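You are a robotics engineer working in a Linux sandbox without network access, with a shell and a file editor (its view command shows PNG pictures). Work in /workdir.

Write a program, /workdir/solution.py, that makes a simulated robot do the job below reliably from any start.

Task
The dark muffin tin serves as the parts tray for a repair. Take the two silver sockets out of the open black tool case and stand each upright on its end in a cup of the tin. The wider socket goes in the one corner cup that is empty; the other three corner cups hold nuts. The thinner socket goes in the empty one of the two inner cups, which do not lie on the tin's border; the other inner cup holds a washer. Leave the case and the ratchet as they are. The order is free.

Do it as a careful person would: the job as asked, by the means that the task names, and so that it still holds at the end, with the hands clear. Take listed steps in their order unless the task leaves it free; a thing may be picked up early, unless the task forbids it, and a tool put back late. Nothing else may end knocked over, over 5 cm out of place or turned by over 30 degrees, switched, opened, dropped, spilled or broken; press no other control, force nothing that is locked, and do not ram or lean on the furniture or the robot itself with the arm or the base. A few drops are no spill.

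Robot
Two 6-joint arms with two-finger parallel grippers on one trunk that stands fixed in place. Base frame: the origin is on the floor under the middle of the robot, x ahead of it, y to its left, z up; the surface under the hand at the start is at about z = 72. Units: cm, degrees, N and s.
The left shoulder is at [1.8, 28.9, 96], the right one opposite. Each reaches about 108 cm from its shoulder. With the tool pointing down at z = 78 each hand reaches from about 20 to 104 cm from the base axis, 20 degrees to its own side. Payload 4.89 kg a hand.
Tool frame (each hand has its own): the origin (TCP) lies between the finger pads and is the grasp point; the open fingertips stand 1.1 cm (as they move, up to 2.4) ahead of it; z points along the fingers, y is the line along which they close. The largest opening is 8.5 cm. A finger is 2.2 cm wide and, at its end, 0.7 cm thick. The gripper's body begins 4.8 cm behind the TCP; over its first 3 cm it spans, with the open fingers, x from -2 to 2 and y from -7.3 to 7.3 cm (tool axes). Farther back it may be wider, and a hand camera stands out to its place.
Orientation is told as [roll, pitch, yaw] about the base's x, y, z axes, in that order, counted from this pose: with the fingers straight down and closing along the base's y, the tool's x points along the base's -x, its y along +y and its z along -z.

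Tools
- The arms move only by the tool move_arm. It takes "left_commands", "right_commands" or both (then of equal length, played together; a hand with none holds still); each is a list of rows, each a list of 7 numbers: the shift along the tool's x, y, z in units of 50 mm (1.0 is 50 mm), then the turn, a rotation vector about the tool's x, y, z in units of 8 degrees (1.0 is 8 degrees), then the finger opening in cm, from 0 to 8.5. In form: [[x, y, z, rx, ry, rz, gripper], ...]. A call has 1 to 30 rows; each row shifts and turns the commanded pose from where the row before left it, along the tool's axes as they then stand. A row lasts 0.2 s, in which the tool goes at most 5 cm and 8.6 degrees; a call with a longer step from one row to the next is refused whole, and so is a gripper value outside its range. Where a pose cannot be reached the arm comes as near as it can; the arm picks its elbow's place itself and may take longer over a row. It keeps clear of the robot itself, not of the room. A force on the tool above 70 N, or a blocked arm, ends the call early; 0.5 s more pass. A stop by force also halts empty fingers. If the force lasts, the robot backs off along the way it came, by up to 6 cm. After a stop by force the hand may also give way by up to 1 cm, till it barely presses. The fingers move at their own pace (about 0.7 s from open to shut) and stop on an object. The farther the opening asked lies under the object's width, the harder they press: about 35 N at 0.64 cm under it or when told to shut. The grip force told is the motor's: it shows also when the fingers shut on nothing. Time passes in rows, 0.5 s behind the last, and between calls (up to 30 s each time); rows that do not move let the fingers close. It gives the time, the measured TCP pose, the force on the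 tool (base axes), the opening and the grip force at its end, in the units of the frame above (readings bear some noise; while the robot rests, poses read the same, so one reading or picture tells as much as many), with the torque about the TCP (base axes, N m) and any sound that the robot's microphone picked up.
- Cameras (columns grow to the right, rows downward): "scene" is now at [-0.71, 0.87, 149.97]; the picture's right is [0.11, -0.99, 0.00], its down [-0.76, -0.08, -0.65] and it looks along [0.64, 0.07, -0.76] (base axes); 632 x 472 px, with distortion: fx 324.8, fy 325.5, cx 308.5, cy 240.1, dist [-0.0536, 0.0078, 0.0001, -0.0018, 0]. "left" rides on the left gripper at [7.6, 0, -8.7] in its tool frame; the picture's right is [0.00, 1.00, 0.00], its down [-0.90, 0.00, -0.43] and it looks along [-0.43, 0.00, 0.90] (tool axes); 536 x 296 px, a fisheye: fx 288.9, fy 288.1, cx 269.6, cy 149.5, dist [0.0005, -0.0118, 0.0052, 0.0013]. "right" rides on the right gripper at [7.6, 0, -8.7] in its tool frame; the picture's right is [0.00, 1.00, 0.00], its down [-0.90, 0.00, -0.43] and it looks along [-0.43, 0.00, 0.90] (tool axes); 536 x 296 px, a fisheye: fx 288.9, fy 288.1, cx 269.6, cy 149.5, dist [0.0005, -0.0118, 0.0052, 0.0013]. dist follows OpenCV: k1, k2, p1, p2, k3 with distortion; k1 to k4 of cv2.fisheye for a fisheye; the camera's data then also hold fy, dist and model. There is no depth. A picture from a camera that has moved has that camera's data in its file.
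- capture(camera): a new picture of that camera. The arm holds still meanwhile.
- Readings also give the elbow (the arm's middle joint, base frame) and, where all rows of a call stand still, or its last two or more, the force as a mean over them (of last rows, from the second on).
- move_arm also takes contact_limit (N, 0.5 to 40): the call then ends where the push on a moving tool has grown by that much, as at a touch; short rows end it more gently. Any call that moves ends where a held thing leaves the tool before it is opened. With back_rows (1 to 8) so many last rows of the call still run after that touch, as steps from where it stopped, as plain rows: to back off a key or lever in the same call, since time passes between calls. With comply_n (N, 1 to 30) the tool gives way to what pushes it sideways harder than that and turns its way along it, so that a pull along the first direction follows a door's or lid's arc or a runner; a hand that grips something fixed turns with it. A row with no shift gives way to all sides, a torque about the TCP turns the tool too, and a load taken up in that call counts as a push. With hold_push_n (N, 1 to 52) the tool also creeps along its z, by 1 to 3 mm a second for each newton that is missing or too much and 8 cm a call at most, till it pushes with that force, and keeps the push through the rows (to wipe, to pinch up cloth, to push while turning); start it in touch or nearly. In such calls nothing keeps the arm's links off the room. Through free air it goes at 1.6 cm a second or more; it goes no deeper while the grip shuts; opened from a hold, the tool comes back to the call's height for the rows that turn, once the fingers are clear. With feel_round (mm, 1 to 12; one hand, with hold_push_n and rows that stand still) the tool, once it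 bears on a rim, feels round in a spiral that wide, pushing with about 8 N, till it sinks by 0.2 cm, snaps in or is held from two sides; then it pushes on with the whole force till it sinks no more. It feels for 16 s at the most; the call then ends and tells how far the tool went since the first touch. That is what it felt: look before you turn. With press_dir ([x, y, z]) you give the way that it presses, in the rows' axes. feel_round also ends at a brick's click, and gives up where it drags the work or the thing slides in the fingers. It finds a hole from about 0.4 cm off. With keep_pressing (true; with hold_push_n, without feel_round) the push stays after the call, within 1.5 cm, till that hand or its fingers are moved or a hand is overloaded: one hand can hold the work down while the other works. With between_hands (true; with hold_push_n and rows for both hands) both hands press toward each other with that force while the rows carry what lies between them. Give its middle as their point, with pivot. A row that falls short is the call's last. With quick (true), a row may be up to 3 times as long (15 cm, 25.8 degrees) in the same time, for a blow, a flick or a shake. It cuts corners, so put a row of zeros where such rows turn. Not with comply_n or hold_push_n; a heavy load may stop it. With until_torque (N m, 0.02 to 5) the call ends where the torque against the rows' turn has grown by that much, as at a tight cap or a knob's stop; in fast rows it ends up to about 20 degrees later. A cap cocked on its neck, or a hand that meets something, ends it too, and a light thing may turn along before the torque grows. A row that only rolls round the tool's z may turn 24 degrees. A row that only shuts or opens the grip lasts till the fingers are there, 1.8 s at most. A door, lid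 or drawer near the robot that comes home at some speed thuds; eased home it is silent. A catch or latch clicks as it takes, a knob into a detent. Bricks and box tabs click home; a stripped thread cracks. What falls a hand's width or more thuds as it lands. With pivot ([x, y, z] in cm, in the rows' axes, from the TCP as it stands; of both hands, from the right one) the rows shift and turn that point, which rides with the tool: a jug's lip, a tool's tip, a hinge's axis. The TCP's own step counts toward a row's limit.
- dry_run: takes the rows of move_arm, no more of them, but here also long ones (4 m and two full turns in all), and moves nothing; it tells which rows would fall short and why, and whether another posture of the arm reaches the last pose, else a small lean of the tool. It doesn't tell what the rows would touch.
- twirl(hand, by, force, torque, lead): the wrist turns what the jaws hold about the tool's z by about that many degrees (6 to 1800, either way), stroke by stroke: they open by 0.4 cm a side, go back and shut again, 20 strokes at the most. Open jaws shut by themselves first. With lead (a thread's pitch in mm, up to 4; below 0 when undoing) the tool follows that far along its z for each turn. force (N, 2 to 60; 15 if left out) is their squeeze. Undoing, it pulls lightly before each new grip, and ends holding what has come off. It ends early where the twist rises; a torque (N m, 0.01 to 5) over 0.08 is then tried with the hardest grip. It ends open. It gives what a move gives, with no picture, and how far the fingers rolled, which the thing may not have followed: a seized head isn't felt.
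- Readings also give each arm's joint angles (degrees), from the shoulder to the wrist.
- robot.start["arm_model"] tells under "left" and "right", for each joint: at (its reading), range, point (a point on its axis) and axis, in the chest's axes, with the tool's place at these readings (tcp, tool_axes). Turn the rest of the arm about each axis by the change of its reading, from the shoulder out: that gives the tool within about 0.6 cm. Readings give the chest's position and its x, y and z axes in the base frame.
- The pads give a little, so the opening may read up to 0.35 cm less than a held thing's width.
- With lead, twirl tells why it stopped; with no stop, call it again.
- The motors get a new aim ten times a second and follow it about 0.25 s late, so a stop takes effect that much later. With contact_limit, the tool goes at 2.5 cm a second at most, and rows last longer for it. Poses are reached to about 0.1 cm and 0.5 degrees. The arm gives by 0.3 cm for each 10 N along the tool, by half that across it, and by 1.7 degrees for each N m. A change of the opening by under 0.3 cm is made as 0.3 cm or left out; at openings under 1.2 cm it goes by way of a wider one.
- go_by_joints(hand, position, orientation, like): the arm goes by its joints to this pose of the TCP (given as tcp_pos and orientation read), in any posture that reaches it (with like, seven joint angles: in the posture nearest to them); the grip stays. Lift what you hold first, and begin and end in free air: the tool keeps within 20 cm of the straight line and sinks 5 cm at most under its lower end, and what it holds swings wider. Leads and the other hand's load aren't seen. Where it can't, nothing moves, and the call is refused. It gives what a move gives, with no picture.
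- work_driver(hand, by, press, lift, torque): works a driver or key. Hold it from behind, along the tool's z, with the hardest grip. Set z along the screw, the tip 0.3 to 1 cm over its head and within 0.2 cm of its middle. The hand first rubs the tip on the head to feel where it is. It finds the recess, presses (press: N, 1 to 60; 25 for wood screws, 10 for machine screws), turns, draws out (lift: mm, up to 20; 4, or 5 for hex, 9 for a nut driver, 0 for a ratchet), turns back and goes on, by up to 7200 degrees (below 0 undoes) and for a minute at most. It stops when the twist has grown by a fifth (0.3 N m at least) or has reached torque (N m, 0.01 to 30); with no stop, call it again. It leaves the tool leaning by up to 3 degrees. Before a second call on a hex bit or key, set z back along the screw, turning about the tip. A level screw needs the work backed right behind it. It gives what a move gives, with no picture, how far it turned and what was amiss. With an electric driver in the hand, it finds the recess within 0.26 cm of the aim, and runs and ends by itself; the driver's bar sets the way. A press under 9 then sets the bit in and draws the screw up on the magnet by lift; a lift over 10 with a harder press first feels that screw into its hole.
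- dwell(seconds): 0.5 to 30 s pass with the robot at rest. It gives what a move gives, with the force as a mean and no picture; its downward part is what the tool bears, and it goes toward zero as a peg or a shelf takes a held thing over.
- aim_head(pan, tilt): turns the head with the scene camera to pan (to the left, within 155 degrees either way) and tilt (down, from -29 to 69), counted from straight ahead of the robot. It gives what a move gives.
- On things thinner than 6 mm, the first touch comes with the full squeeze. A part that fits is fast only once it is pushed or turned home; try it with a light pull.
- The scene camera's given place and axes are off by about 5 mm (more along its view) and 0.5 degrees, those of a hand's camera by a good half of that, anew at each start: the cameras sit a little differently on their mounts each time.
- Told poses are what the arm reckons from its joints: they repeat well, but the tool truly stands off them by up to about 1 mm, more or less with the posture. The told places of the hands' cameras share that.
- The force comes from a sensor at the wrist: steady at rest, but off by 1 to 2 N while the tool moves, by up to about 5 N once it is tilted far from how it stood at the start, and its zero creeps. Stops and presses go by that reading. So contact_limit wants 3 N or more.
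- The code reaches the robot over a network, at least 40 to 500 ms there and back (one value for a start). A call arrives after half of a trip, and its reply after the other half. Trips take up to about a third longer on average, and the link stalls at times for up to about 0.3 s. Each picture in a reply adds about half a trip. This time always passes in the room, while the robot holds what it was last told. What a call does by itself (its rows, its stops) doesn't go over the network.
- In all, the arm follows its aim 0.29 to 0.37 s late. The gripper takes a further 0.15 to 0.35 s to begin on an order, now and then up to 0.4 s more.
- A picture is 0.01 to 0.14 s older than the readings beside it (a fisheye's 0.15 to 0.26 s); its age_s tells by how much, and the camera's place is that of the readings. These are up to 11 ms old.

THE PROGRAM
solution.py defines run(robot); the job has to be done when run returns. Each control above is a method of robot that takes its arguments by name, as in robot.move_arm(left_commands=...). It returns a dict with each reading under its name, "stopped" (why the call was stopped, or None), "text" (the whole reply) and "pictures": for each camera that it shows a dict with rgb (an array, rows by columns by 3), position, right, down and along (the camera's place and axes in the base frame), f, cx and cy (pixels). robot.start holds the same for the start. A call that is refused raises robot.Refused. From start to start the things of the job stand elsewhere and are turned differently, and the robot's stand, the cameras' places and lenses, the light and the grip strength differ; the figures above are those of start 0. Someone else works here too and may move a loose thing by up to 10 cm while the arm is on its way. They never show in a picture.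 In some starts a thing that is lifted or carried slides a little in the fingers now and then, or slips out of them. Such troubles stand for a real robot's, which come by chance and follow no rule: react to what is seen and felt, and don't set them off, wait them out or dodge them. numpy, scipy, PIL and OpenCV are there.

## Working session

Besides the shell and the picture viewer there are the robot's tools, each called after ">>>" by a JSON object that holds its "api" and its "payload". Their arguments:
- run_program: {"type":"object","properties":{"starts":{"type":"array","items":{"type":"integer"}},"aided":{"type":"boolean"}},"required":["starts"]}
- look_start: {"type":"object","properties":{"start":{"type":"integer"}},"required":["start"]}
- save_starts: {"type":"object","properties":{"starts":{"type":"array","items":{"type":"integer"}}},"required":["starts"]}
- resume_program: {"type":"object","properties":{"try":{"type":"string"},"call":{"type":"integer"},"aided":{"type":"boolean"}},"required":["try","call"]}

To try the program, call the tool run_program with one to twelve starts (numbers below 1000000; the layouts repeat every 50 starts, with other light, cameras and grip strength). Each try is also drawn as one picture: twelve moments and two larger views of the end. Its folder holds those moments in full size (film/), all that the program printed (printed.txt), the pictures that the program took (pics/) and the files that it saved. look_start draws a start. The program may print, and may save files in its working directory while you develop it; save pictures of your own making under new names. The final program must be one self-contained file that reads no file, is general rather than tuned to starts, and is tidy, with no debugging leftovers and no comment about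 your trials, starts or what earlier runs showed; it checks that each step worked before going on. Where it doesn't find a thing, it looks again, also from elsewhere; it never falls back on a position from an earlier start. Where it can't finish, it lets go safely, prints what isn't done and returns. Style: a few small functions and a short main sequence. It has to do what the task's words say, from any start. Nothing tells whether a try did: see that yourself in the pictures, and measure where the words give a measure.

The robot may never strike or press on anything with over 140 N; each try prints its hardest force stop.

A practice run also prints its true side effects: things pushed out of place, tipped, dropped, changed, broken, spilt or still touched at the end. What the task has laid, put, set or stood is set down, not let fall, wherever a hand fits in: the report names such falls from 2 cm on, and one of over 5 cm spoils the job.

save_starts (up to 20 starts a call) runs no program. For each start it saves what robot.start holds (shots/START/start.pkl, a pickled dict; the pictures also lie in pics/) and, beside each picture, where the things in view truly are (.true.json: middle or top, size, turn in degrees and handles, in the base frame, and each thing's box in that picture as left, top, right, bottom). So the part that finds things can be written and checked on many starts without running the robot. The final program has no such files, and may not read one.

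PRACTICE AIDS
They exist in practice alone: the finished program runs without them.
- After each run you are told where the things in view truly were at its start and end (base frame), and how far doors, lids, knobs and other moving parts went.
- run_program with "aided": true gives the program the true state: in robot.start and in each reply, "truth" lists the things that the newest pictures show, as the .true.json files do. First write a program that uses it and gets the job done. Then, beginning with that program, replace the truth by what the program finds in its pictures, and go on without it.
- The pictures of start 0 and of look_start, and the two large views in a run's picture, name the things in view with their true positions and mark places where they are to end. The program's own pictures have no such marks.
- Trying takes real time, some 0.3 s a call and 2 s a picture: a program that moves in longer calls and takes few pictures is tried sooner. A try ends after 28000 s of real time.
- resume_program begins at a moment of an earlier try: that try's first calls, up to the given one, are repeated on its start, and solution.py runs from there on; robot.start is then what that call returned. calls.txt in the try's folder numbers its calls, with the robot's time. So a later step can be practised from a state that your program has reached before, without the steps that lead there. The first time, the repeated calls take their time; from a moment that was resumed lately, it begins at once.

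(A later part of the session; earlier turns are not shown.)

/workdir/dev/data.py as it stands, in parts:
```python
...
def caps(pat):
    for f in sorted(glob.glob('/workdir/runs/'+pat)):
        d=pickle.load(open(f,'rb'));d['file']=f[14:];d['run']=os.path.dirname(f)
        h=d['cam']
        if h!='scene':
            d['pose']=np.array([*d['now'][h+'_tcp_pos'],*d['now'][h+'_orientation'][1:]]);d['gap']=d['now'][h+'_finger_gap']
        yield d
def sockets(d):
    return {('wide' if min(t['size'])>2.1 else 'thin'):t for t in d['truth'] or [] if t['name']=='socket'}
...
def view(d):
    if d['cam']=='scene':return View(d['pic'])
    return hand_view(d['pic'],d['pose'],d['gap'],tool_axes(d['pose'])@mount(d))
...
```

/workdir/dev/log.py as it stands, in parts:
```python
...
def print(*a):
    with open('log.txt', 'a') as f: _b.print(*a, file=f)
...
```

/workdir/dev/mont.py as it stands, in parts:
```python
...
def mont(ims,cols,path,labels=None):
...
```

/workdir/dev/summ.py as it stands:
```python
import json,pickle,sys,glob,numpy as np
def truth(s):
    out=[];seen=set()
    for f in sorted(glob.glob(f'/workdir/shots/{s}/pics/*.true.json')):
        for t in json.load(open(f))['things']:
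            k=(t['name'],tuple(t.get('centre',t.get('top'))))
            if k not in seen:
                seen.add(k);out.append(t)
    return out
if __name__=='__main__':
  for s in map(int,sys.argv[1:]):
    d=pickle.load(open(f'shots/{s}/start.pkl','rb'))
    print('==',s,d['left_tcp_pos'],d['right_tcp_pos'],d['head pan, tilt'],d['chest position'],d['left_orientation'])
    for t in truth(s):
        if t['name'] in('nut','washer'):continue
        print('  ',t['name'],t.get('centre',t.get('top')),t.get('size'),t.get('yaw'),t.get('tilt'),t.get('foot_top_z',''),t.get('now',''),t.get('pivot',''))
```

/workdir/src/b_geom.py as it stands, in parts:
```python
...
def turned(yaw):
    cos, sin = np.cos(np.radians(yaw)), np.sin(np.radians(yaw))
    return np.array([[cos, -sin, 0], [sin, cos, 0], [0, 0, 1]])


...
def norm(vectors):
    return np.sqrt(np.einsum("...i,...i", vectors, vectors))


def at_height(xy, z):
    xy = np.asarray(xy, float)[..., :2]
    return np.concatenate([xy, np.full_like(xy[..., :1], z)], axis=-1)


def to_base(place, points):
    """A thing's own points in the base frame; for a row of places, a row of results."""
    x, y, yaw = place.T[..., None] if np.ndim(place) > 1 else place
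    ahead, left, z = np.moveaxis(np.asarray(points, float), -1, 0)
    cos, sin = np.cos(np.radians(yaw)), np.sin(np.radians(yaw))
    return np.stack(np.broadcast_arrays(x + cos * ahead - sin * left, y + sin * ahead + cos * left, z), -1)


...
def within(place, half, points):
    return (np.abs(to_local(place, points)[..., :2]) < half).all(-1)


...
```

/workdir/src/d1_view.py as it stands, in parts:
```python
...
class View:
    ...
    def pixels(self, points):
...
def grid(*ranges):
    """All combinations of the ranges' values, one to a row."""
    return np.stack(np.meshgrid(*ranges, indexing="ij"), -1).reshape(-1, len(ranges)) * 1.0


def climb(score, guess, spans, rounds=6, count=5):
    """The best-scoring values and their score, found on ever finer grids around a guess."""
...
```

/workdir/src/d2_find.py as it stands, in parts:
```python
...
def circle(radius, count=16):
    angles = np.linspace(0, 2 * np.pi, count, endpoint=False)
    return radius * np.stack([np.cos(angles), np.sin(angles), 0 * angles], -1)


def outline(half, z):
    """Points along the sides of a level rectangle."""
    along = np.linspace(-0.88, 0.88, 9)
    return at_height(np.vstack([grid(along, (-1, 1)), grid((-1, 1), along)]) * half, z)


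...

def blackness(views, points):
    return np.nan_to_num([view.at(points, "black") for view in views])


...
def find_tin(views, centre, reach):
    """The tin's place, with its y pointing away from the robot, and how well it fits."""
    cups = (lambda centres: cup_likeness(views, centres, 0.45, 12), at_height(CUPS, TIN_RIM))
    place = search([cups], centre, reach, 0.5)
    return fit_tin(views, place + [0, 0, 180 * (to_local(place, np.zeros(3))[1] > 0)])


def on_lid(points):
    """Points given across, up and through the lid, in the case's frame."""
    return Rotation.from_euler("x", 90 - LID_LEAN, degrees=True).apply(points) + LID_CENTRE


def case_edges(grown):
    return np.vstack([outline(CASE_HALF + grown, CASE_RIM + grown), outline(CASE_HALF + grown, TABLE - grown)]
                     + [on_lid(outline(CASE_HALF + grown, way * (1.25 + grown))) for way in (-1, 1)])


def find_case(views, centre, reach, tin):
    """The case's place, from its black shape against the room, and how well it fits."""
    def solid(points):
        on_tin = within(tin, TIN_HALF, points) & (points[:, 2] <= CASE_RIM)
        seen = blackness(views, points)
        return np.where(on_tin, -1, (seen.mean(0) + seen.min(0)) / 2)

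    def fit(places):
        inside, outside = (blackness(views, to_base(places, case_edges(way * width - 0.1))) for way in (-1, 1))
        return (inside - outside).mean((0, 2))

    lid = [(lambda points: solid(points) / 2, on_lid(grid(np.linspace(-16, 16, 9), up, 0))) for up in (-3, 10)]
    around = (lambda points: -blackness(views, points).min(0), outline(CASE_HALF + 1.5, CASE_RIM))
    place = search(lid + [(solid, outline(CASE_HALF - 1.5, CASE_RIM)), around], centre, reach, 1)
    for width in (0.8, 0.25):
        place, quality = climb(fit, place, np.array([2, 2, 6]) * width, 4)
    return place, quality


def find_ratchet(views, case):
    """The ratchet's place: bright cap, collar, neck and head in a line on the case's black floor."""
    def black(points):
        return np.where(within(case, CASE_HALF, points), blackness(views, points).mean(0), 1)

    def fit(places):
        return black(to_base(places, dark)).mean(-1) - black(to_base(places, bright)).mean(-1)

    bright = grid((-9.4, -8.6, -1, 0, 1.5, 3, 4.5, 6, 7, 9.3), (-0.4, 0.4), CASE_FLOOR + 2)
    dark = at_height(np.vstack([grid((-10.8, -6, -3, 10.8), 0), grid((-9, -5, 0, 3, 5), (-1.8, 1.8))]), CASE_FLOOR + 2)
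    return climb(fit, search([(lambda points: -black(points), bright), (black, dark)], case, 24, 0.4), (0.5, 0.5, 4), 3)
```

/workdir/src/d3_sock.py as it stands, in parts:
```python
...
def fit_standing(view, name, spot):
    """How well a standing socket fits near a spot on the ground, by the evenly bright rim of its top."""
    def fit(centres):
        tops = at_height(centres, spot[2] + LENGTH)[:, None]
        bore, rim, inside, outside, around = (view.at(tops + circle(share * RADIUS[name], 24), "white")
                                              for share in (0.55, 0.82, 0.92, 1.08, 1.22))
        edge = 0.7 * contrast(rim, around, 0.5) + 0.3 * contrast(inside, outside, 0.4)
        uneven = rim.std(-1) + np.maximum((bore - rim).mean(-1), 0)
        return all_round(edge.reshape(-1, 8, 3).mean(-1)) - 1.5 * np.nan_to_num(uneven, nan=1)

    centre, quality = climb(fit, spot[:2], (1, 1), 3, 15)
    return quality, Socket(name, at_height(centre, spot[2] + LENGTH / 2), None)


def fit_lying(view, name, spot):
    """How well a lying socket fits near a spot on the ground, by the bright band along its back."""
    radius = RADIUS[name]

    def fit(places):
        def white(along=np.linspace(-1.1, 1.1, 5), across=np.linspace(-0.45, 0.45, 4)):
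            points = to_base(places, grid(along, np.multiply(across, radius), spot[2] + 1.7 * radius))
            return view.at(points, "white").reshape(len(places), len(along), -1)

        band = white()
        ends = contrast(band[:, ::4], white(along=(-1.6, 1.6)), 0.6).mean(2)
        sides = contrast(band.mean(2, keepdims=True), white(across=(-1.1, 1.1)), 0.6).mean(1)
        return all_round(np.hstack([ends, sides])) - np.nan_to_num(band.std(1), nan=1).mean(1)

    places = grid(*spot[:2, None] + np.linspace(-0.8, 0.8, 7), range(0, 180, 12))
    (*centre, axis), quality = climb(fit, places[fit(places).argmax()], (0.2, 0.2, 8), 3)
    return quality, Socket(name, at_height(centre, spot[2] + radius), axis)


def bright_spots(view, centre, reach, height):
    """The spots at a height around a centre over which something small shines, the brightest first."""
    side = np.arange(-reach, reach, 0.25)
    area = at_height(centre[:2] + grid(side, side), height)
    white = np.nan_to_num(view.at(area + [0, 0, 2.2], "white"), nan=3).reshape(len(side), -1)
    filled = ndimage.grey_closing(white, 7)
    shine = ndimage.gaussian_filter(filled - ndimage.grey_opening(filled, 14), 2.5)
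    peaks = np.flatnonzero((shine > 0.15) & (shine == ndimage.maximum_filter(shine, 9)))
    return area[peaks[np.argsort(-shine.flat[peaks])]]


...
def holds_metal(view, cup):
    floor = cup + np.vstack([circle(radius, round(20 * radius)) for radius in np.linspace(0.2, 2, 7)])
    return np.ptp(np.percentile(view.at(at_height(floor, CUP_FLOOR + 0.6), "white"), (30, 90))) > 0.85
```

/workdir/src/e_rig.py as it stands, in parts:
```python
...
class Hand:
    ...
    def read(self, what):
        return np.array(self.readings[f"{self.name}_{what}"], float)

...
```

```bash
cd /workdir && cat src/e_rig.py src/f_job.py dev/log.py dev/brief.py dev/data.py dev/plantest.py dev/t7.py dev/t6.py
```

```text
# ---------------------------------------------------------------- moving

class Setback(Exception):
    """A step did not work out; the things have to be looked at anew."""


class Hand:
    """One arm with its gripper and camera."""

    def __init__(self, robot, name):
        self.robot, self.name = robot, name
        self.readings = robot.start
        self.opening = min(self.read("finger_gap"), WIDE_OPEN)
        self.mount_error = mount_error(robot.start["pictures"][name], self.pose)
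        self.parking = PARKING * [1, SIDES[name], 1, 1, SIDES[name]]

    def read(self, what):
        return np.array(self.readings[f"{self.name}_{what}"], float)

    @property
    def pose(self):
        return unwound(self.name, np.append(self.read("tcp_pos"), self.read("orientation")[1:]))

    def send(self, rows, **options):
        """Play the rows; gives why they were stopped, or None."""
        for begin in range(0, len(rows), 30):
            commands = [[*map(float, row), float(self.opening)] for row in rows[begin:begin + 30]]
            self.readings = self.robot.move_arm(**{f"{self.name}_commands": commands}, **options)
            if self.readings["stopped"]:
                break
        return self.readings["stopped"]

    def follow(self, corners, step=3.5, **options):
        """Go in straight lines through the poses; gives why it was stopped, or None."""
        corners = np.vstack([self.pose, unwound(self.name, np.array(corners))])
        poses = np.vstack([steps_between(a, b, step) for a, b in zip(corners, corners[1:])])
        lean = Rotation.from_euler("xyz", self.read("orientation"), degrees=True)
        position, axes, rows = corners[0, :3], lean.apply(np.diag([-1.0, 1.0, -1.0])), []
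        for pose, next_axes in zip(poses, tool_axes(poses)):
            turn = Rotation.from_matrix(axes @ next_axes.T).as_rotvec(degrees=True)
            rows.append([*axes @ (pose[:3] - position) / 5, *turn / 8])
            position, axes = pose[:3], next_axes
        return self.send(rows + [[0] * 6] * 2, **options)

    def travel(self, goal, obstacles):
        way = plan_route(self.name, self.pose, goal, obstacles, max(self.opening, 3.5))
        if way is None:
            raise Setback(f"no free way for the {self.name} hand")
        stopped = self.follow(way)
        if stopped or norm((self.pose - goal)[:3]) > 1.5:
            raise Setback(f"the {self.name} hand did not arrive ({stopped})")

    def grip(self, opening):
        self.opening = opening
        self.send([[0] * 6])

    def holds(self):
        return self.read("finger_gap") > self.opening + 0.25

    def rise(self, base):
        """Go straight up to hover over a pose, also if the socket slips out on the way."""
        if self.follow([raised(base, HOVER)], 1):
            self.follow([raised(base, HOVER)], 1)

    def take(self, pick, width):
        """Come down around a socket, narrowing the fingers where they touch, and close them."""
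        while self.follow([pick], 0.5, contact_limit=6) and self.pose[2] > pick[2] + 0.3:
            if self.opening < width + TIGHT_SLACK + 0.1:
                self.rise(pick)
                raise Setback("the fingers do not get down around the socket")
            self.follow([raised(self.pose, 0.2)])
            self.grip(self.opening - 0.35)
        self.grip(width - SQUEEZE)

    def set_down(self, put):
        """Lower what is held until it touches, open the fingers and come up."""
        if not self.follow([raised(put, 0.6)], 0.5, contact_limit=4):
            self.follow([raised(put, -0.5)], 0.15, contact_limit=3)
        self.grip(max(self.opening + SQUEEZE, self.read("finger_gap")) + TIGHT_SLACK)
        self.rise(put)

    def look(self):
        picture = self.robot.capture(camera=self.name)["pictures"][self.name]
        return hand_view(picture, self.pose, self.read("finger_gap"), self.mount_error)


# ---------------------------------------------------------------- the job

class Job:
    def __init__(self, robot):
        self.robot, self.bench, self.rng = robot, Bench(), np.random.default_rng(0)
        self.hands = {name: Hand(robot, name) for name in SIDES}
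        self.done = set()
        robot.aim_head(pan=0, tilt=45)
        for hand in self.hands.values():
            hand.follow([raised(hand.pose, PARKING[2] - hand.pose[2])])

    def park(self, but=None):
        for hand in self.hands.values():
            if hand.name != but and norm((hand.pose - hand.parking)[:3]) > 2:
                hand.travel(hand.parking, self.bench.obstacles())

    def look(self, points, poses, names=SIDES):
        """A view of the points, taken by the best of the named hands from the best of the poses."""
        obstacles = self.bench.obstacles()
        cost, pose, name = min(((*plan_look(name, points, poses, obstacles, self.hands[name].opening), name)
                                for name in names), key=first)
        if cost > 2 * BLOCKED:
            raise Setback("no place to look from")
        self.park(but=name)
        self.hands[name].travel(pose, obstacles)
        return self.hands[name].look()

    def look_down(self, points, height):
        """A view of the points from any side, with the TCP at about this height over the table."""
        spread = self.rng.uniform([-0.7, -0.7, 0.88, -15, -100], [0.4, 0.7, 1.12, 35, 100], (800, 5))
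        return self.look(points, spread * [height, height, height, 1, 1] + [*np.mean(points, 0)[:2], TABLE, 0, 0])

    def look_past(self, hand, pose, socket):
        """A view of the socket from near the pose in which the hand takes or leaves it."""
        poses = pose + self.rng.uniform([-10, -10, 7, -10, -10], [10, 10, 14, 10, 10], (500, 5))
        poses[:, 3] -= pose[3] * self.rng.uniform(0, abs(pose[3]) > 30, 500)
        return self.look([socket.centre + [0, 0, 1]], poses, [hand.name])

    def survey(self):
        """Find the case, the tin and the ratchet: roughly from aside, then from above."""
        bench = self.bench
        self.park()
        views = [View(self.robot.capture(camera="scene")["pictures"]["scene"])] + [hand.look() for hand in self.hands.values()]
        bench.tin, _ = find_tin(views, WORK_CENTRE, WORK_REACH)
        bench.case, _ = find_case(views, WORK_CENTRE, WORK_REACH, bench.tin)
        over_case = self.look_down(to_base(bench.case, grid((-13, 0, 13), (-7, 7), CASE_RIM)), HIGH)
        over_tin = self.look_down(bench.cups(CORNER_CUPS + INNER_CUPS), HIGH)
        bench.tin, tin_quality = find_tin([over_tin], bench.tin, 40)
        bench.case, case_quality = find_case([views[0], over_case, over_tin], WORK_CENTRE, WORK_REACH, bench.tin)
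        bench.ratchet, ratchet_quality = find_ratchet([over_case], bench.case)
        print('QUAL', tin_quality, case_quality, ratchet_quality)
        if not bench.goals:
            bench.goals = {"wide": self.empty_cup(over_tin, CORNER_CUPS), "thin": self.empty_cup(over_tin, INNER_CUPS)}

    def empty_cup(self, view, cups):
        bare = [cup for cup in cups if not holds_metal(view, self.bench.cups(cup))]
        if len(bare) != 1:
            bare = [cup for cup in cups if not holds_metal(self.look_down(self.bench.cups([cup]), LOW), self.bench.cups(cup))]
        if len(bare) != 1:
            raise Setback("cannot tell which cup is empty")
        return bare[0]

    def search(self, name):
        """Look for a socket over the case, the tin and the table around them, and check each find from close by."""
        bench = self.bench
        halves = [to_base(place, [x, 0, CASE_RIM]) for place in (bench.case, bench.tin) for x in (-9, 9)]
        around = at_height((bench.case + bench.tin) / 2, CASE_RIM) + circle(24, 6)
        for centre in halves + list(around):
            view = self.look_down(centre + circle(8, 4), MIDDLE)
            for guess in bench.candidates(view, name, centre, 22, 0.35)[:2]:
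                view = self.look_down([guess.centre + [0, 0, 1]], LOW)
                for socket in bench.candidates(view, name, guess.centre, 12, 0.6):
                    return socket
        raise Setback(f"the {name} socket is not to be seen")

    def recognise(self, view, socket):
        """The socket as a close view shows it, at or around where it should be."""
        del self.bench.sockets[socket.name]
        for seen in self.bench.candidates(view, socket.name, socket.centre, 12, 0.6):
            return self.bench.sockets.setdefault(socket.name, seen)
        raise Setback(f"the {socket.name} socket is not where it should be")

    def pick_up(self, hand, socket, transfer):
        hand.opening = transfer.width + SLACK
        seen = self.recognise(self.look_past(hand, transfer.pick, socket), socket)
        turn = wrapped(2 * ((seen.axis or 0) - (socket.axis or 0))) / 2
        if norm(seen.centre - socket.centre) > 0.8 or abs(turn) > 10 or (seen.axis is None) != (socket.axis is None):
            raise Setback(f"the {socket.name} socket has moved")
        pick = poses_at(self.bench.aim_for(seen).centre, transfer.spot, transfer.pick[3], transfer.pick[4] + turn)
        hand.travel(raised(pick, HOVER), self.bench.obstacles())
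        hand.take(pick, transfer.width)
        gripped = abs(hand.read("finger_gap") - transfer.width) < 0.4
        if not gripped:
            hand.grip(transfer.width + SLACK)
        hand.rise(pick)
        if not hand.holds():
            del self.bench.sockets[socket.name]
            raise Setback(f"the {socket.name} socket is not in the fingers")
        return pick

    def aim(self, hand, put):
        """The put pose, corrected by where the hand sees the tin from just above it."""
        tin = self.bench.tin
        if within(tin, TIN_HALF, put[:3]):
            seen, quality = fit_tin([hand.look()], tin)
            shift = to_base(seen, to_local(tin, put[:3])) - put[:3]
            print('AIM', shift, quality)
            if norm(shift) > 1:
                raise Setback("the tin has moved")
            put = put + [*shift, 0, 0]
            hand.follow([raised(put, HOVER)])
        return put

    def move(self, socket):
        """Take the socket one transfer on; gives a view of where it was left."""
        transfer = self.bench.plan(socket)
        print('PLAN', socket, transfer)
        if transfer.cost == np.inf:
            del self.bench.sockets[socket.name]
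            raise Setback(f"no hand can get at the {socket.name} socket")
        hand, obstacles = self.hands[transfer.hand], self.bench.obstacles(socket.name)
        pick = self.pick_up(hand, socket, transfer)
        try:
            hand.travel(raised(transfer.put, HOVER), obstacles)
            hand.set_down(self.aim(hand, transfer.put))
        except Setback:
            if hand.holds():
                hand.travel(raised(pick, HOVER), obstacles)
                hand.set_down(pick)
            del self.bench.sockets[socket.name]
            raise
        socket = outcome(socket, transfer)
        return self.recognise(self.look_past(hand, transfer.put, socket), socket)

    def bring_home(self, name):
        bench = self.bench
        if name not in bench.sockets:
            bench.sockets[name] = self.search(name)
        for _ in range(4):
            if bench.is_home(bench.sockets[name]):
                return
            self.move(bench.sockets[name])
        raise Setback(f"the {name} socket does not get to its cup")

    def check(self):
        self.survey()
        for socket in list(self.bench.sockets.values()):
            if not self.bench.is_home(self.recognise(self.look_down([socket.centre + [0, 0, 1]], LOW), socket)):
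                raise Setback(f"the {socket.name} socket does not stand in its cup")


def run(robot):
    job = Job(robot)
    for _ in range(ATTEMPTS):
        try:
            job.survey()
            for name in RADIUS:
                job.bring_home(name)
            job.check()
            job.park()
            print("Both sockets stand in their cups.")
            return
        except Setback as setback:
            print("SETBACK", setback)
    print("Not done")


import pickle as _pickle, time as _time
np.set_printoptions(precision=2, suppress=True, linewidth=170)
import builtins as _b
def print(*a):
    with open('log.txt', 'a') as f: _b.print(*a, file=f)
import sys as _sys
class Logged:
    def __init__(s, robot):
        s.r = robot; s.start = robot.start; s.Refused = robot.Refused; s.n = 0; s.now = dict(robot.start); s.truth = {}; s.tag = ''
        s.note(robot.start)
        for h in SIDES:
            np.save(f'mount_{h}.npy', Hand(robot, h).mount_error)
    def note(s, rep):
        for t in rep.get('truth') or []:
            if 'centre' not in t or t['name'] not in ('socket', 'tool case', 'muffin tin', 'ratchet', 'washer'): continue
            k = t['name']
            if k == 'socket': k = 'wide' if min(t['size']) > 2.1 else 'thin'
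            old = s.truth.get(k)
            if old and (np.abs(np.subtract(old['centre'], t['centre'])).max() > 0.15 or abs(old.get('tilt', 0) - t.get('tilt', 0)) > 2):
                print('      TRUTH', k, t['centre'], t.get('yaw'), 'tilt', t.get('tilt'))
            s.truth[k] = t
    def move_arm(s, **kw):
        rep = s.r.move_arm(**kw); s.now.update(rep)
        h = 'left' if 'left_commands' in kw else 'right'
        extra = [l for l in rep['text'].split('\n') if not l.startswith(('t:', 'left_', 'right_', 'chest', 'head pan', 'left joints allow', 'right joints allow'))]
        print('   ', rep['t'], s.stack()[-3:], h[0], len(kw[h + '_commands']), rep[h + '_tcp_pos'], rep[h + '_orientation'], 'F', rep[h + '_force'], 'gap', rep[h + '_finger_gap'], rep[h + '_grip_force'], [e[:150] for e in extra] or '')
        s.note(rep)
        return rep
    def stack(s):
        f = _sys._getframe(2); names = []
        while f and f.f_code.co_name != 'run':
            if f.f_code.co_name not in ('send', 'look', '<listcomp>', '<genexpr>', 'bring_home', 'follow'): names.append(f.f_code.co_name)
            f = f.f_back
        return names[::-1]
    def capture(s, camera):
        rep = s.r.capture(camera=camera); s.note(rep); s.tag = '-'.join(s.stack()).replace('_', '')
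        d = dict(pic=rep['pictures'][camera], truth=rep.get('truth'), known=dict(s.truth), now={k: v for k, v in s.now.items() if k not in ('pictures', 'truth', 'arm_model', 'text')}, cam=camera, tag=s.tag)
        _pickle.dump(d, open(f'cap_{s.n:03d}_{camera}_{s.tag}.pkl', 'wb')); print('    cap', s.n, camera, s.tag); s.n += 1
        return rep
    def __getattr__(s, k):
        return getattr(s.r, k)
def _traced(f, label):
    def g(*a, **k):
        t = _time.process_time(); r = f(*a, **k); print(label, r, '%.1fs' % (_time.process_time() - t)); return r
    return g
find_tin = _traced(find_tin, 'TIN'); find_case = _traced(find_case, 'CASE'); find_ratchet = _traced(find_ratchet, 'RATCHET')
Bench.candidates = _traced(Bench.candidates, 'CAND')
_run = run
def run(robot):
    _run(Logged(robot))
import sys,re
args=sys.argv[1:];keys=('PLAN','DROP','SETBACK','Both','Not done','AIM','QUAL');full=False
if args[0]=='-v':args=args[1:];keys+=('TIN','CASE','RATCHET','CAND')
if args[0]=='-q':args=args[1:];keys=('DROP','SETBACK','Both','Not done')
for r in args:
    print('==',r);last=None
    for l in open(r+'/log.txt'):
        l=l.strip()
        if l.startswith('TRUTH'):
            last=l;continue
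        if l.startswith(keys) or 'leant' in l or 'left the tool' in l or ('stopped' in l and ('as much as' not in l or 'set_down' not in l)):
            if last and not l.startswith(('PLAN','AIM','QUAL','Both')):print('     ',last)
            last=None
            l=re.sub(r'np.float64|array|Socket|Transfer|name=|centre=|hand=|spot=\S*\(\[.*?\]\),|[()\']|the force on the tool changed by as much as was ','',l);l=re.sub(r'(\.\d\d)\d+',r'\1',l);l=re.sub(r' +',' ',l)
            print(l[:190])
exec(open('/workdir/dev/lay.py').read())
import os
def caps(pat):
    for f in sorted(glob.glob('/workdir/runs/'+pat)):
        d=pickle.load(open(f,'rb'));d['file']=f[14:];d['run']=os.path.dirname(f)
        h=d['cam']
        if h!='scene':
            d['pose']=np.array([*d['now'][h+'_tcp_pos'],*d['now'][h+'_orientation'][1:]]);d['gap']=d['now'][h+'_finger_gap']
        yield d
def sockets(d):
    return {('wide' if min(t['size'])>2.1 else 'thin'):t for t in d['truth'] or [] if t['name']=='socket'}
def mount(d):
    if d['cam']=='scene':return np.zeros(3)
    f=d['run']+f'/mount_{d["cam"]}.npy'
    if not os.path.exists(f):
        e=next(caps(d['run'][14:]+f'/cap_*_{d["cam"]}_survey.pkl'))
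        np.save(f,mount_error(e['pic'],e['pose']))
    return np.load(f)@tool_axes(d['pose'])
def view(d):
    if d['cam']=='scene':return View(d['pic'])
    return hand_view(d['pic'],d['pose'],d['gap'],tool_axes(d['pose'])@mount(d))
from mont import mont
def world(d):
    T=d['known'];c=T['tool case'];case=np.array([*c['centre'][:2],c['yaw']]);case[:2]=to_base(case,[0,2.13,0])[:2]
    return case,np.array([*T['muffin tin']['centre'][:2],T['muffin tin']['yaw']]),np.array([*T['ratchet']['centre'][:2],T['ratchet']['yaw']])
def perr(a,b,m=360): return np.array([*to_local(b,[a[0],a[1],0])[:2],(a[2]-b[2]+m/2)%m-m/2])
def surveys(pat):
    for r in sorted(glob.glob('/workdir/runs/'+pat)):
        D=list(caps(r[14:]+'/cap*survey*'))
        for i,d in enumerate(D):
            if d['cam']=='scene' and len(D)>i+4 and 'lookdown' in D[i+4]['tag']:yield D[i:i+5]
exec(open('dev/lay.py').read())
def bench(s):
    b=Bench();b.case,b.tin=layout(s);b.ratchet=np.array([*to_base(b.case,[0,-4,0])[:2],b.case[2]]);b.goals={'wide':0,'thin':4};return b
def gaps(b,p):
    c,r,st,ro=arm_shape(p.hand,np.array([p.pick,p.put,raised(p.pick,HOVER),raised(p.put,HOVER)]),p.width+TIGHT_SLACK)
    g=np.min([o(c) for o in b.obstacles()],0)-r;return g[:,r>2].min(),g[0,r<=2].min(),g[1,r<=2].min()
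def chain(b,S):
    line='';worst=0
    for k in range(5):
        t0=time.time();p=b.plan(S)
        if p.cost==np.inf:return line+' INF',99,k
        line+=f' | {p.hand[0]} c{p.cost:.0f} p{p.pick[3]:.0f}>{p.put[3]:.0f} y{p.pick[4]:.0f}>{p.put[4]:.0f} g%.1f,%.1f,%.1f'%gaps(b,p)
        worst=max(worst,p.cost);c=p.put[:3]+p.spot@tool_axes(p.put)
        turn=p.pick[3]!=p.put[3]
        S=Socket(S.name,c,LYING,p.put[4]+180*(p.put[3]<0)) if S.posture==INVERTED else Socket(S.name,c,LYING,S.yaw+p.put[4]-p.pick[4]) if S.posture==LYING and not turn else Socket(S.name,c,UPRIGHT)
        if b.is_home(S):break
    return line,worst,k+1
if __name__=='__main__':
  for s in map(int,sys.argv[2:]):
    b=bench(s);rng=np.random.default_rng(s)
    for name,sk in(('wide',(13.1,6)),('thin',(-5.9,6))):
        S=Socket(name,to_base(b.case,[*sk,74.1]),UPRIGHT if sys.argv[1]=='s' else INVERTED)
        if sys.argv[1]=='l':
            r=RADIUS[name];a=rng.uniform(-180,180);ext=np.abs(turned(a)[:2,:2])@[1.3,r]
            while 1:
                q=np.clip(np.array(sk)+rng.normal(size=2)*4,ext-[16.7,11.2]+rng.exponential(.8,2),[16.7,11.2]-ext-rng.exponential(.8,2))
                S=Socket(name,to_base(b.case,[*q,72.8+r]),LYING,a+b.case[2])
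                if ratchet_obstacle(b.ratchet)(S.centre)>ext[1]:break
        if sys.argv[1]=='c':S=Socket(name,at_height(b.cups(rng.choice([0,1,3,4,5])),72.4+RADIUS[name]),LYING,rng.uniform(-180,180))
        line,worst,n=chain(b,S)
        if sys.argv[1]!='s' or worst>14:print(s,name,to_local(b.case,S.centre)[:2].round(1),'%.0f'%wrapped(S.yaw-b.case[2]),line,flush=True)
        else:print(f'({s}{name[0]}{n})',end=' ')
exec(open('dev/data.py').read())
R=[];ims=[];L=[]
for D in surveys(sys.argv[1]):
    V=[view(d) for d in D];case,tin,rat=world(D[4])
    t0,q0=find_tin(V[:3],WORK_CENTRE,WORK_REACH);c0,qc0=find_case(V[:3],WORK_CENTRE,WORK_REACH,t0)
    t,q=find_tin(V[4:],t0,40);c,qc=find_case([V[0],V[3],V[4]],WORK_CENTRE,WORK_REACH,t);r,qr=find_ratchet([V[3]],c)
    R.append([*perr(t0,tin,180),q0,*perr(c0,case),qc0,*perr(t,tin,180),q,*perr(c,case),qc,*perr(r,rat),qr])
    if np.abs(R[-1]).max()>2.5:print(D[0]['file'][:20],np.array(R[-1]).round(1))
    if np.abs(perr(c,case)).max()>.9 and D[0]['file'][:12] not in [l[:12] for l in L]:
      for k in (0,3):
        im=(255*(V[k].picture['rgb']/255)**.6).astype(np.uint8).copy()
        for pl,col in((c,(255,0,0)),(case,(0,255,0))):
            for u,w in zip(*V[k].pixels(to_base(pl,case_edges(0)))):cv2.circle(im,(int(round(u)),int(round(w))),0,col,-1)
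        if k==0:
            u,w=V[0].pixels(at_height(case,83));im=cv2.resize(im[int(w)-74:int(w)+74,int(u)-134:int(u)+134],None,fx=2,fy=2)
        ims.append(im);L.append(D[0]['file'][:12]+str(perr(c,case).round(1)))
R=np.array(R);print(len(R));print(np.percentile(R,[0,10,50,90,100],axis=0).round(2));mont(ims[:12],4,'dev/v.png',L)
exec(open('dev/data.py').read())
ims=[];L=[];seen={}
for d in caps(sys.argv[1]):
    if d['cam']=='scene':continue
    T={n:t for n,t in sockets(d).items() if 60<t['tilt']<120 and t['centre'][2]<77}
    if not T:continue
    v=view(d)
    for n,t in T.items():
        c=np.array(t['centre']);s=v.position-c;ax=turned(t['yaw']+90)[:,0];ang=np.degrees(np.arcsin(s@ax/norm(s)))
        k=(d['run'],n,round(c[0]),round(ang/8))
        if norm(s)>30 or abs(ang)<14 or np.isnan(v.at(c[None])[0]) or k in seen:continue
        seen[k]=1
        from rect import top
        p=dict(d['pic']);p['position']=v.position
        g=np.arange(-2.8,2.8,.035);P=to_base(np.array([*c[:2],t['yaw']+90+180*(ang<0)]),grid(g,g,c[2]));u,w=v.pixels(P)
        im=cv2.remap(p['rgb'],np.float32(u).reshape(len(g),-1),np.float32(w).reshape(len(g),-1),cv2.INTER_CUBIC)
        ims.append((255*(im/255)**.6).astype(np.uint8));L.append('%s %s %.0f'%(d['file'][9:11],d['file'].split('_')[2],ang))
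print(len(ims));mont(ims[:45],9,'dev/v.png',L)
```

```bash
cd /workdir && cat dev/lay.py dev/mont.py && python - <<'E'
import re
p='src/d2_find.py';s=open(p).read()
a=s.index('def search(');b=s.index('def blackness')
s=s[:a]+'''def peaks(rating):
    """The flat indices of a map's local maxima, the highest first."""
    found = np.flatnonzero(rating == ndimage.maximum_filter(rating, 9))
    return found[np.argsort(-rating.flat[found])]


def search(parts, centre, reach, step):
    """The few places around a centre where a pattern fits best.

    Each part of the pattern is a function that rates points, with its points at one height.
    """
    side, yaws = np.arange(-reach, reach, step), np.arange(-180, 180, 4)
    area = centre[:2] + grid(side, side)
    maps = [np.float32(rate(at_height(area, points[0, 2]))).reshape(len(side), -1) / len(points)
            for rate, points in parts]
    totals = np.array([sum(np.roll(rating, -shift, (0, 1)) for rating, (_, points) in zip(maps, parts)
                           for shift in np.rint(points @ turned(yaw)[:2].T / step).astype(int)) for yaw in yaws])
    return np.column_stack([area, yaws[totals.argmax(0).flat]])[peaks(totals.max(0))[:5]]


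'''+s[b:]
s=s.replace('''    place = search([cups], centre, reach, 0.5)
''','''    place = search([cups], centre, reach, 0.5)[0]
''')
a=s.index('def find_case(');b=s.index('def find_ratchet')
s=s[:a]+'''def fit_case(views, guess):
    """The case's place, from its black edges against the room, and how well they fit."""
    def fit(places):
        inside, outside = (blackness(views, to_base(places, case_edges(way * width - 0.1))) for way in (-1, 1))
        return (inside - outside).mean((0, 2))

    for width in (0.8, 0.25):
        guess, quality = climb(fit, guess, np.array([2, 2, 6]) * width, 4)
    return guess, quality


def find_case(views, centre, reach, tin):
    """The case's place, from its black tray and lid, and how well it fits."""
    def solid(points):
        on_tin = within(tin, TIN_HALF, points) & (points[:, 2] <= CASE_RIM)
        seen = blackness(views, points)
        return np.where(on_tin, -1, (seen.mean(0) + seen.min(0)) / 2)

    lid = [(lambda points: solid(points) / 2, on_lid(grid(np.linspace(-16, 16, 9), up, 0))) for up in (-8, 10)]
    around = (lambda points: -blackness(views, points).min(0), outline(CASE_HALF + 1.5, CASE_RIM))
    places = search(lid + [(solid, outline(CASE_HALF - 1.5, CASE_RIM)), around], centre, reach, 1)
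    return max((fit_case(views, place) for place in places), key=itemgetter(1))


'''+s[b:]
s=s.replace("(black, dark)], case, 24, 0.4), (0.5","(black, dark)], case, 24, 0.4)[0], (0.5")
open(p,'w').write(s)
E
time python dev/t7.py '0[01][09]*'
```

```text
import sys,time;sys.path.insert(0,'/workdir/dev')
from summ import *
exec(''.join(open(f).read() for f in sorted(glob.glob('/workdir/src/*.py'))))
np.set_printoptions(precision=2,suppress=True,linewidth=170)
def layout(s):
    T=truth(s)
    c=[t for t in T if t['name']=='tool case'][0]
    m=[t for t in T if t['name']=='muffin tin' and 'centre' in t][0]
    case=np.array([*c['centre'][:2],c['yaw']]);case[:2]=to_base(case,[0,2.13,0])[:2]
    return case,np.array([*m['centre'][:2],m['yaw']])
import sys,pickle,glob,numpy as np,cv2
def mont(ims,cols,path,labels=None):
    h=max(i.shape[0] for i in ims);w=max(i.shape[1] for i in ims)
    rows=(len(ims)+cols-1)//cols
    W=np.zeros((rows*h,cols*w,3),np.uint8)
    for k,i in enumerate(ims):
        if i.ndim==2:i=np.dstack([i]*3)
        W[k//cols*h:k//cols*h+i.shape[0],k%cols*w:k%cols*w+i.shape[1]]=np.clip(i,0,255)
        if labels:cv2.putText(W,str(labels[k]),(k%cols*w+3,k//cols*h+13),0,0.45,(0,255,0),1)
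    cv2.imwrite(path,W[...,::-1])
if __name__=='__main__':
    fs=sys.argv[2:]
    mont([pickle.load(open(f,'rb'))['pic']['rgb'] if f.endswith('pkl') else cv2.imread(f)[...,::-1] for f in fs],int(sys.argv[1]),'/workdir/dev/v.png',[f.split('/')[-1] for f in fs])
009_start24/cap_017_ [  5.4  -4.  -88.7   0.4  -0.1   0.3  -0.3   0.3   0.   -0.3   0.2   0.8   0.2   0.    0.6   0.3  -0.2   0.    1.    1.5]
010_start0/cap_009_s [ 0.3 -0.5 -0.3  0.7 -0.3  0.3 -0.5  0.3  0.1 -0.4 -0.3  0.7 -0.2  0.3 -0.1  0.3 -0.2 -0.4 -5.   1.3]
010_start10/cap_000_ [ 0.1 -0.  -0.4  0.8  0.4 -0.   2.5  0.2 -0.1 -0.1 -0.4  0.8 -0.1 -0.5 -0.2  0.1 17.   8.2 89.5  0.6]
010_start12/cap_015_ [-0.1  0.1  0.3  0.7 -0.2 -0.2 -0.7  0.3  0.2 -0.   0.1  0.7  0.  -0.1 -1.   0.4  0.2  0.5 -6.   1.4]
010_start12/cap_069_ [ 0.   0.1  0.4  0.7 -0.2 -0.2 -0.9  0.3  0.3  0.1  0.2  0.7 -0.  -0.  -1.4  0.4  0.1  0.8 -7.   1.4]
010_start28/cap_018_ [  0.9   0.6  -0.1   0.7   0.4  -0.4  -0.4   0.2  -0.   -0.3  -0.1   0.7  -0.1  -0.2  -0.3   0.3  -6.4  15.4 179.5   1.1]
010_start28/cap_027_ [ 0.9  0.5 -0.   0.7  0.6 -0.4 -0.4  0.2 -0.  -0.2 -0.1  0.7  0.3 -0.5 -0.5  0.3  8.8 10.2 16.   1. ]
010_start28/cap_037_ [   0.9    0.5   -0.     0.7    0.3   -0.7    0.4    0.2   -0.    -0.2   -0.1    0.8   -0.1   -0.4   -0.3    0.3   16.9   12.8 -103.     1.1]
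010_start28/cap_047_ [  0.4  -0.2  -0.5   0.7   0.6  -0.3  -0.2   0.2  -0.1  -0.2  -0.2   0.8   0.5   0.   -0.8   0.2 -15.1  12.4  20.    0.6]
010_start28/cap_065_ [  0.8   0.5  -0.2   0.7   0.6  -0.4   0.    0.2  -0.1  -0.3  -0.2   0.7   0.3  -0.   -0.3   0.2  16.1  12.9 -81.    0.5]
010_start28/cap_074_ [  0.8   0.5  -0.2   0.7   0.6  -0.4  -0.    0.2  -0.1  -0.3  -0.3   0.8   0.3  -0.3  -1.    0.3  16.1  13.7 178.5   1.1]
010_start28/cap_082_ [  0.8   0.5  -0.2   0.7   0.4  -0.3  -0.1   0.2  -0.1  -0.3  -0.2   0.7  -0.2   0.   -1.    0.3 -16.3  13.7 -97.5   0.5]
010_start28/cap_090_ [   0.8    0.5   -0.2    0.7    6.4    4.4   91.7    0.1   -0.1   -0.3   -0.2    0.8   -0.2   -0.4   -0.9    0.3   16.1   12.5 -174.     1.1]
010_start28/cap_096_ [  0.8   0.5  -0.2   0.7  16.6  48.5 102.3   0.1  -0.1  -0.3  -0.3   0.8   0.5  -0.2  -0.1   0.2   1.4  15.4  -2.5   0.6]
010_start28/cap_102_ [  0.8   0.5  -0.2   0.7   0.6  -0.3  -0.1   0.2  -0.1  -0.2  -0.1   0.7   0.4   0.   -0.7   0.3 -15.9  -1.3  36.    0.5]
010_start5/cap_019_s [ 0.1  0.5  0.4  0.6 -0.9  0.1 -3.4  0.2 -0.  -0.3  0.   0.8 -0.1 -0.3 -0.8  0.4 -0.1  0.1 -1.5  1.7]
010_start9/cap_000_s [ 0.5 -0.5  0.1  0.8  0.5 -0.   0.3  0.3 -0.3 -0.2  0.1  0.8  0.7 -0.   0.7  0.2 16.5 -4.9 79.5  0.5]
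010_start9/cap_035_s [ -0.6  -0.3  -0.    0.7   0.6  -0.    0.5   0.3   0.   -0.3   0.1   0.8   0.4   0.2  -1.    0.2   8.3  -6.7 174.5   0.7]
010_start9/cap_061_s [-0.6 -0.3 -0.   0.7  0.5  0.   0.3  0.3  0.1 -0.3  0.1  0.8  0.4  0.2 -0.3  0.3 -8.5 -0.8  0.5  0.7]
65
[[  -1.07   -4.    -88.7     0.37   -1.22   -0.71   -3.36    0.12   -0.29   -0.45   -0.38    0.64   -1.1    -0.54   -1.44    0.12  -16.31   -6.68 -174.      0.54]
 [  -0.43   -0.5    -0.35    0.65   -0.31   -0.34   -0.7     0.21   -0.16   -0.34   -0.24    0.68   -0.15   -0.28   -0.95    0.26   -0.82   -0.25   -4.      0.68]
 [   0.26   -0.09   -0.05    0.7     0.23   -0.03    0.12    0.31   -0.03   -0.21    0.02    0.73   -0.04   -0.01   -0.28    0.35   -0.34    0.03    0.      1.66]
 [   0.82    0.5     0.29    0.75    0.61    0.26    0.85    0.37    0.2    -0.02    0.2     0.83    0.36    0.2     0.51    0.43    8.59   12.45   18.4     1.87]
 [   5.35    2.18    0.5     0.84   16.59   48.54  102.27    0.44    0.28    0.09    0.3     0.86    0.71    0.29    1.11    0.5    17.01   15.37  179.5     1.95]]
real	2m8.570s
user	2m0.921s
sys	0m7.382s
```

```bash
cd /workdir && python - <<'E'
p='src/d3_sock.py';s=open(p).read()
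s=s.replace('''    return quality, Socket(name, at_height(centre, spot[2] + LENGTH / 2), None)
''','''    hollow = view.at(at_height(centre, spot[2] + LENGTH) + disc(0.8 * RADIUS[name]), "white").std() > 0.1
    return quality, Socket(name, at_height(centre, spot[2] + LENGTH / 2), UPRIGHT if hollow else INVERTED)
''')
s=s.replace('''    (*centre, axis), quality = climb(fit, places[fit(places).argmax()], (0.2, 0.2, 8), 3)
    return quality, Socket(name, at_height(centre, spot[2] + radius), axis)
''','''    (*centre, yaw), quality = climb(fit, places[fit(places).argmax()], (0.2, 0.2, 8), 3)
    return quality, Socket(name, at_height(centre, spot[2] + radius), LYING, yaw)
''')
s=s.replace('''    peaks = np.flatnonzero((shine > 0.15) & (shine == ndimage.maximum_filter(shine, 9)))
    return area[peaks[np.argsort(-shine.flat[peaks])]]
''','''    return [area[peak] for peak in peaks(shine) if shine.flat[peak] > 0.15]
''')
s=s.replace('''    floor = cup + np.vstack([circle(radius, round(20 * radius)) for radius in np.linspace(0.2, 2, 7)])
    return np.ptp(np.percentile(view.at(at_height(floor, CUP_FLOOR + 0.6), "white"), (30, 90))) > 0.85
''','''    return np.ptp(np.percentile(view.at(at_height(cup, CUP_FLOOR + 0.6) + disc(2), "white"), (30, 90))) > 0.85
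''')
open(p,'w').write(s)
p='src/d2_find.py';s=open(p).read()
s=s.replace('''def outline(''','''def disc(radius):
    return np.vstack([circle(share * radius, round(40 * share)) for share in np.linspace(0.1, 1, 7)])


def outline(''')
open(p,'w').write(s)
E
cat > dev/t8.py <<'E'
exec(open('dev/data.py').read())
R=[];ims=[];L=[];seen={}
for d in caps(sys.argv[1]):
    if d['cam']=='scene':continue
    T={n:t for n,t in sockets(d).items() if t['centre'][2]<77}
    if not T:continue
    v=view(d)
    for n,t in T.items():
        c=np.array(t['centre']);s=v.position-c
        if norm(s)>30 or np.isnan(v.at(c[None])[0]):continue
        if t['tilt']<10 or t['tilt']>170:
            q,S=fit_standing(v,n,c-[0,0,1.3])
            if q>.6:R.append((t['tilt']>90,v.at(S.centre+[0,0,1.3]+disc(.8*RADIUS[n]),'white').std(),norm(s)))
        elif 80<t['tilt']<100:
            q,S=fit_lying(v,n,c-[0,0,RADIUS[n]])
            ax=turned(S.yaw)[:,0];ang=np.degrees(np.arcsin(s@ax/norm(s)));yaw=S.yaw+180*(ang<0)
            if abs(ang)<20:continue
            f=disc(.9*RADIUS[n]);f=f[f[:,0]<.4*RADIUS[n]]
            P=S.centre+(f[:,::-1]+[1.3,0,0])@turned(yaw).T
            w=v.at(P,'white')
            u,x=v.pixels(c);k=int(600/norm(s));im=cv2.getRectSubPix(d['pic']['rgb'],(2*k,2*k),(u,x))
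            ims.append(cv2.resize((255*(im/255)**.6).astype(np.uint8),(150,150),interpolation=cv2.INTER_CUBIC));L.append((np.ptp(np.percentile(w,(12,70))),abs(ang),q))
R=np.array(R)
for k in (0,1):print(k,(R[:,0]==k).sum(),np.percentile(R[R[:,0]==k,1],[0,5,50,95,100]))
o=np.argsort([l[0] for l in L]);mont([ims[i] for i in o],9,'dev/v.png',['%.2f %.0f q%.1f'%L[i] for i in o])
E
python dev/t8.py '0[01][01579]*/cap*'
```

```text
0 279 [0.39 0.49 1.07 1.19 1.25]
1 20 [0.01 0.01 0.01 0.02 0.02]
```

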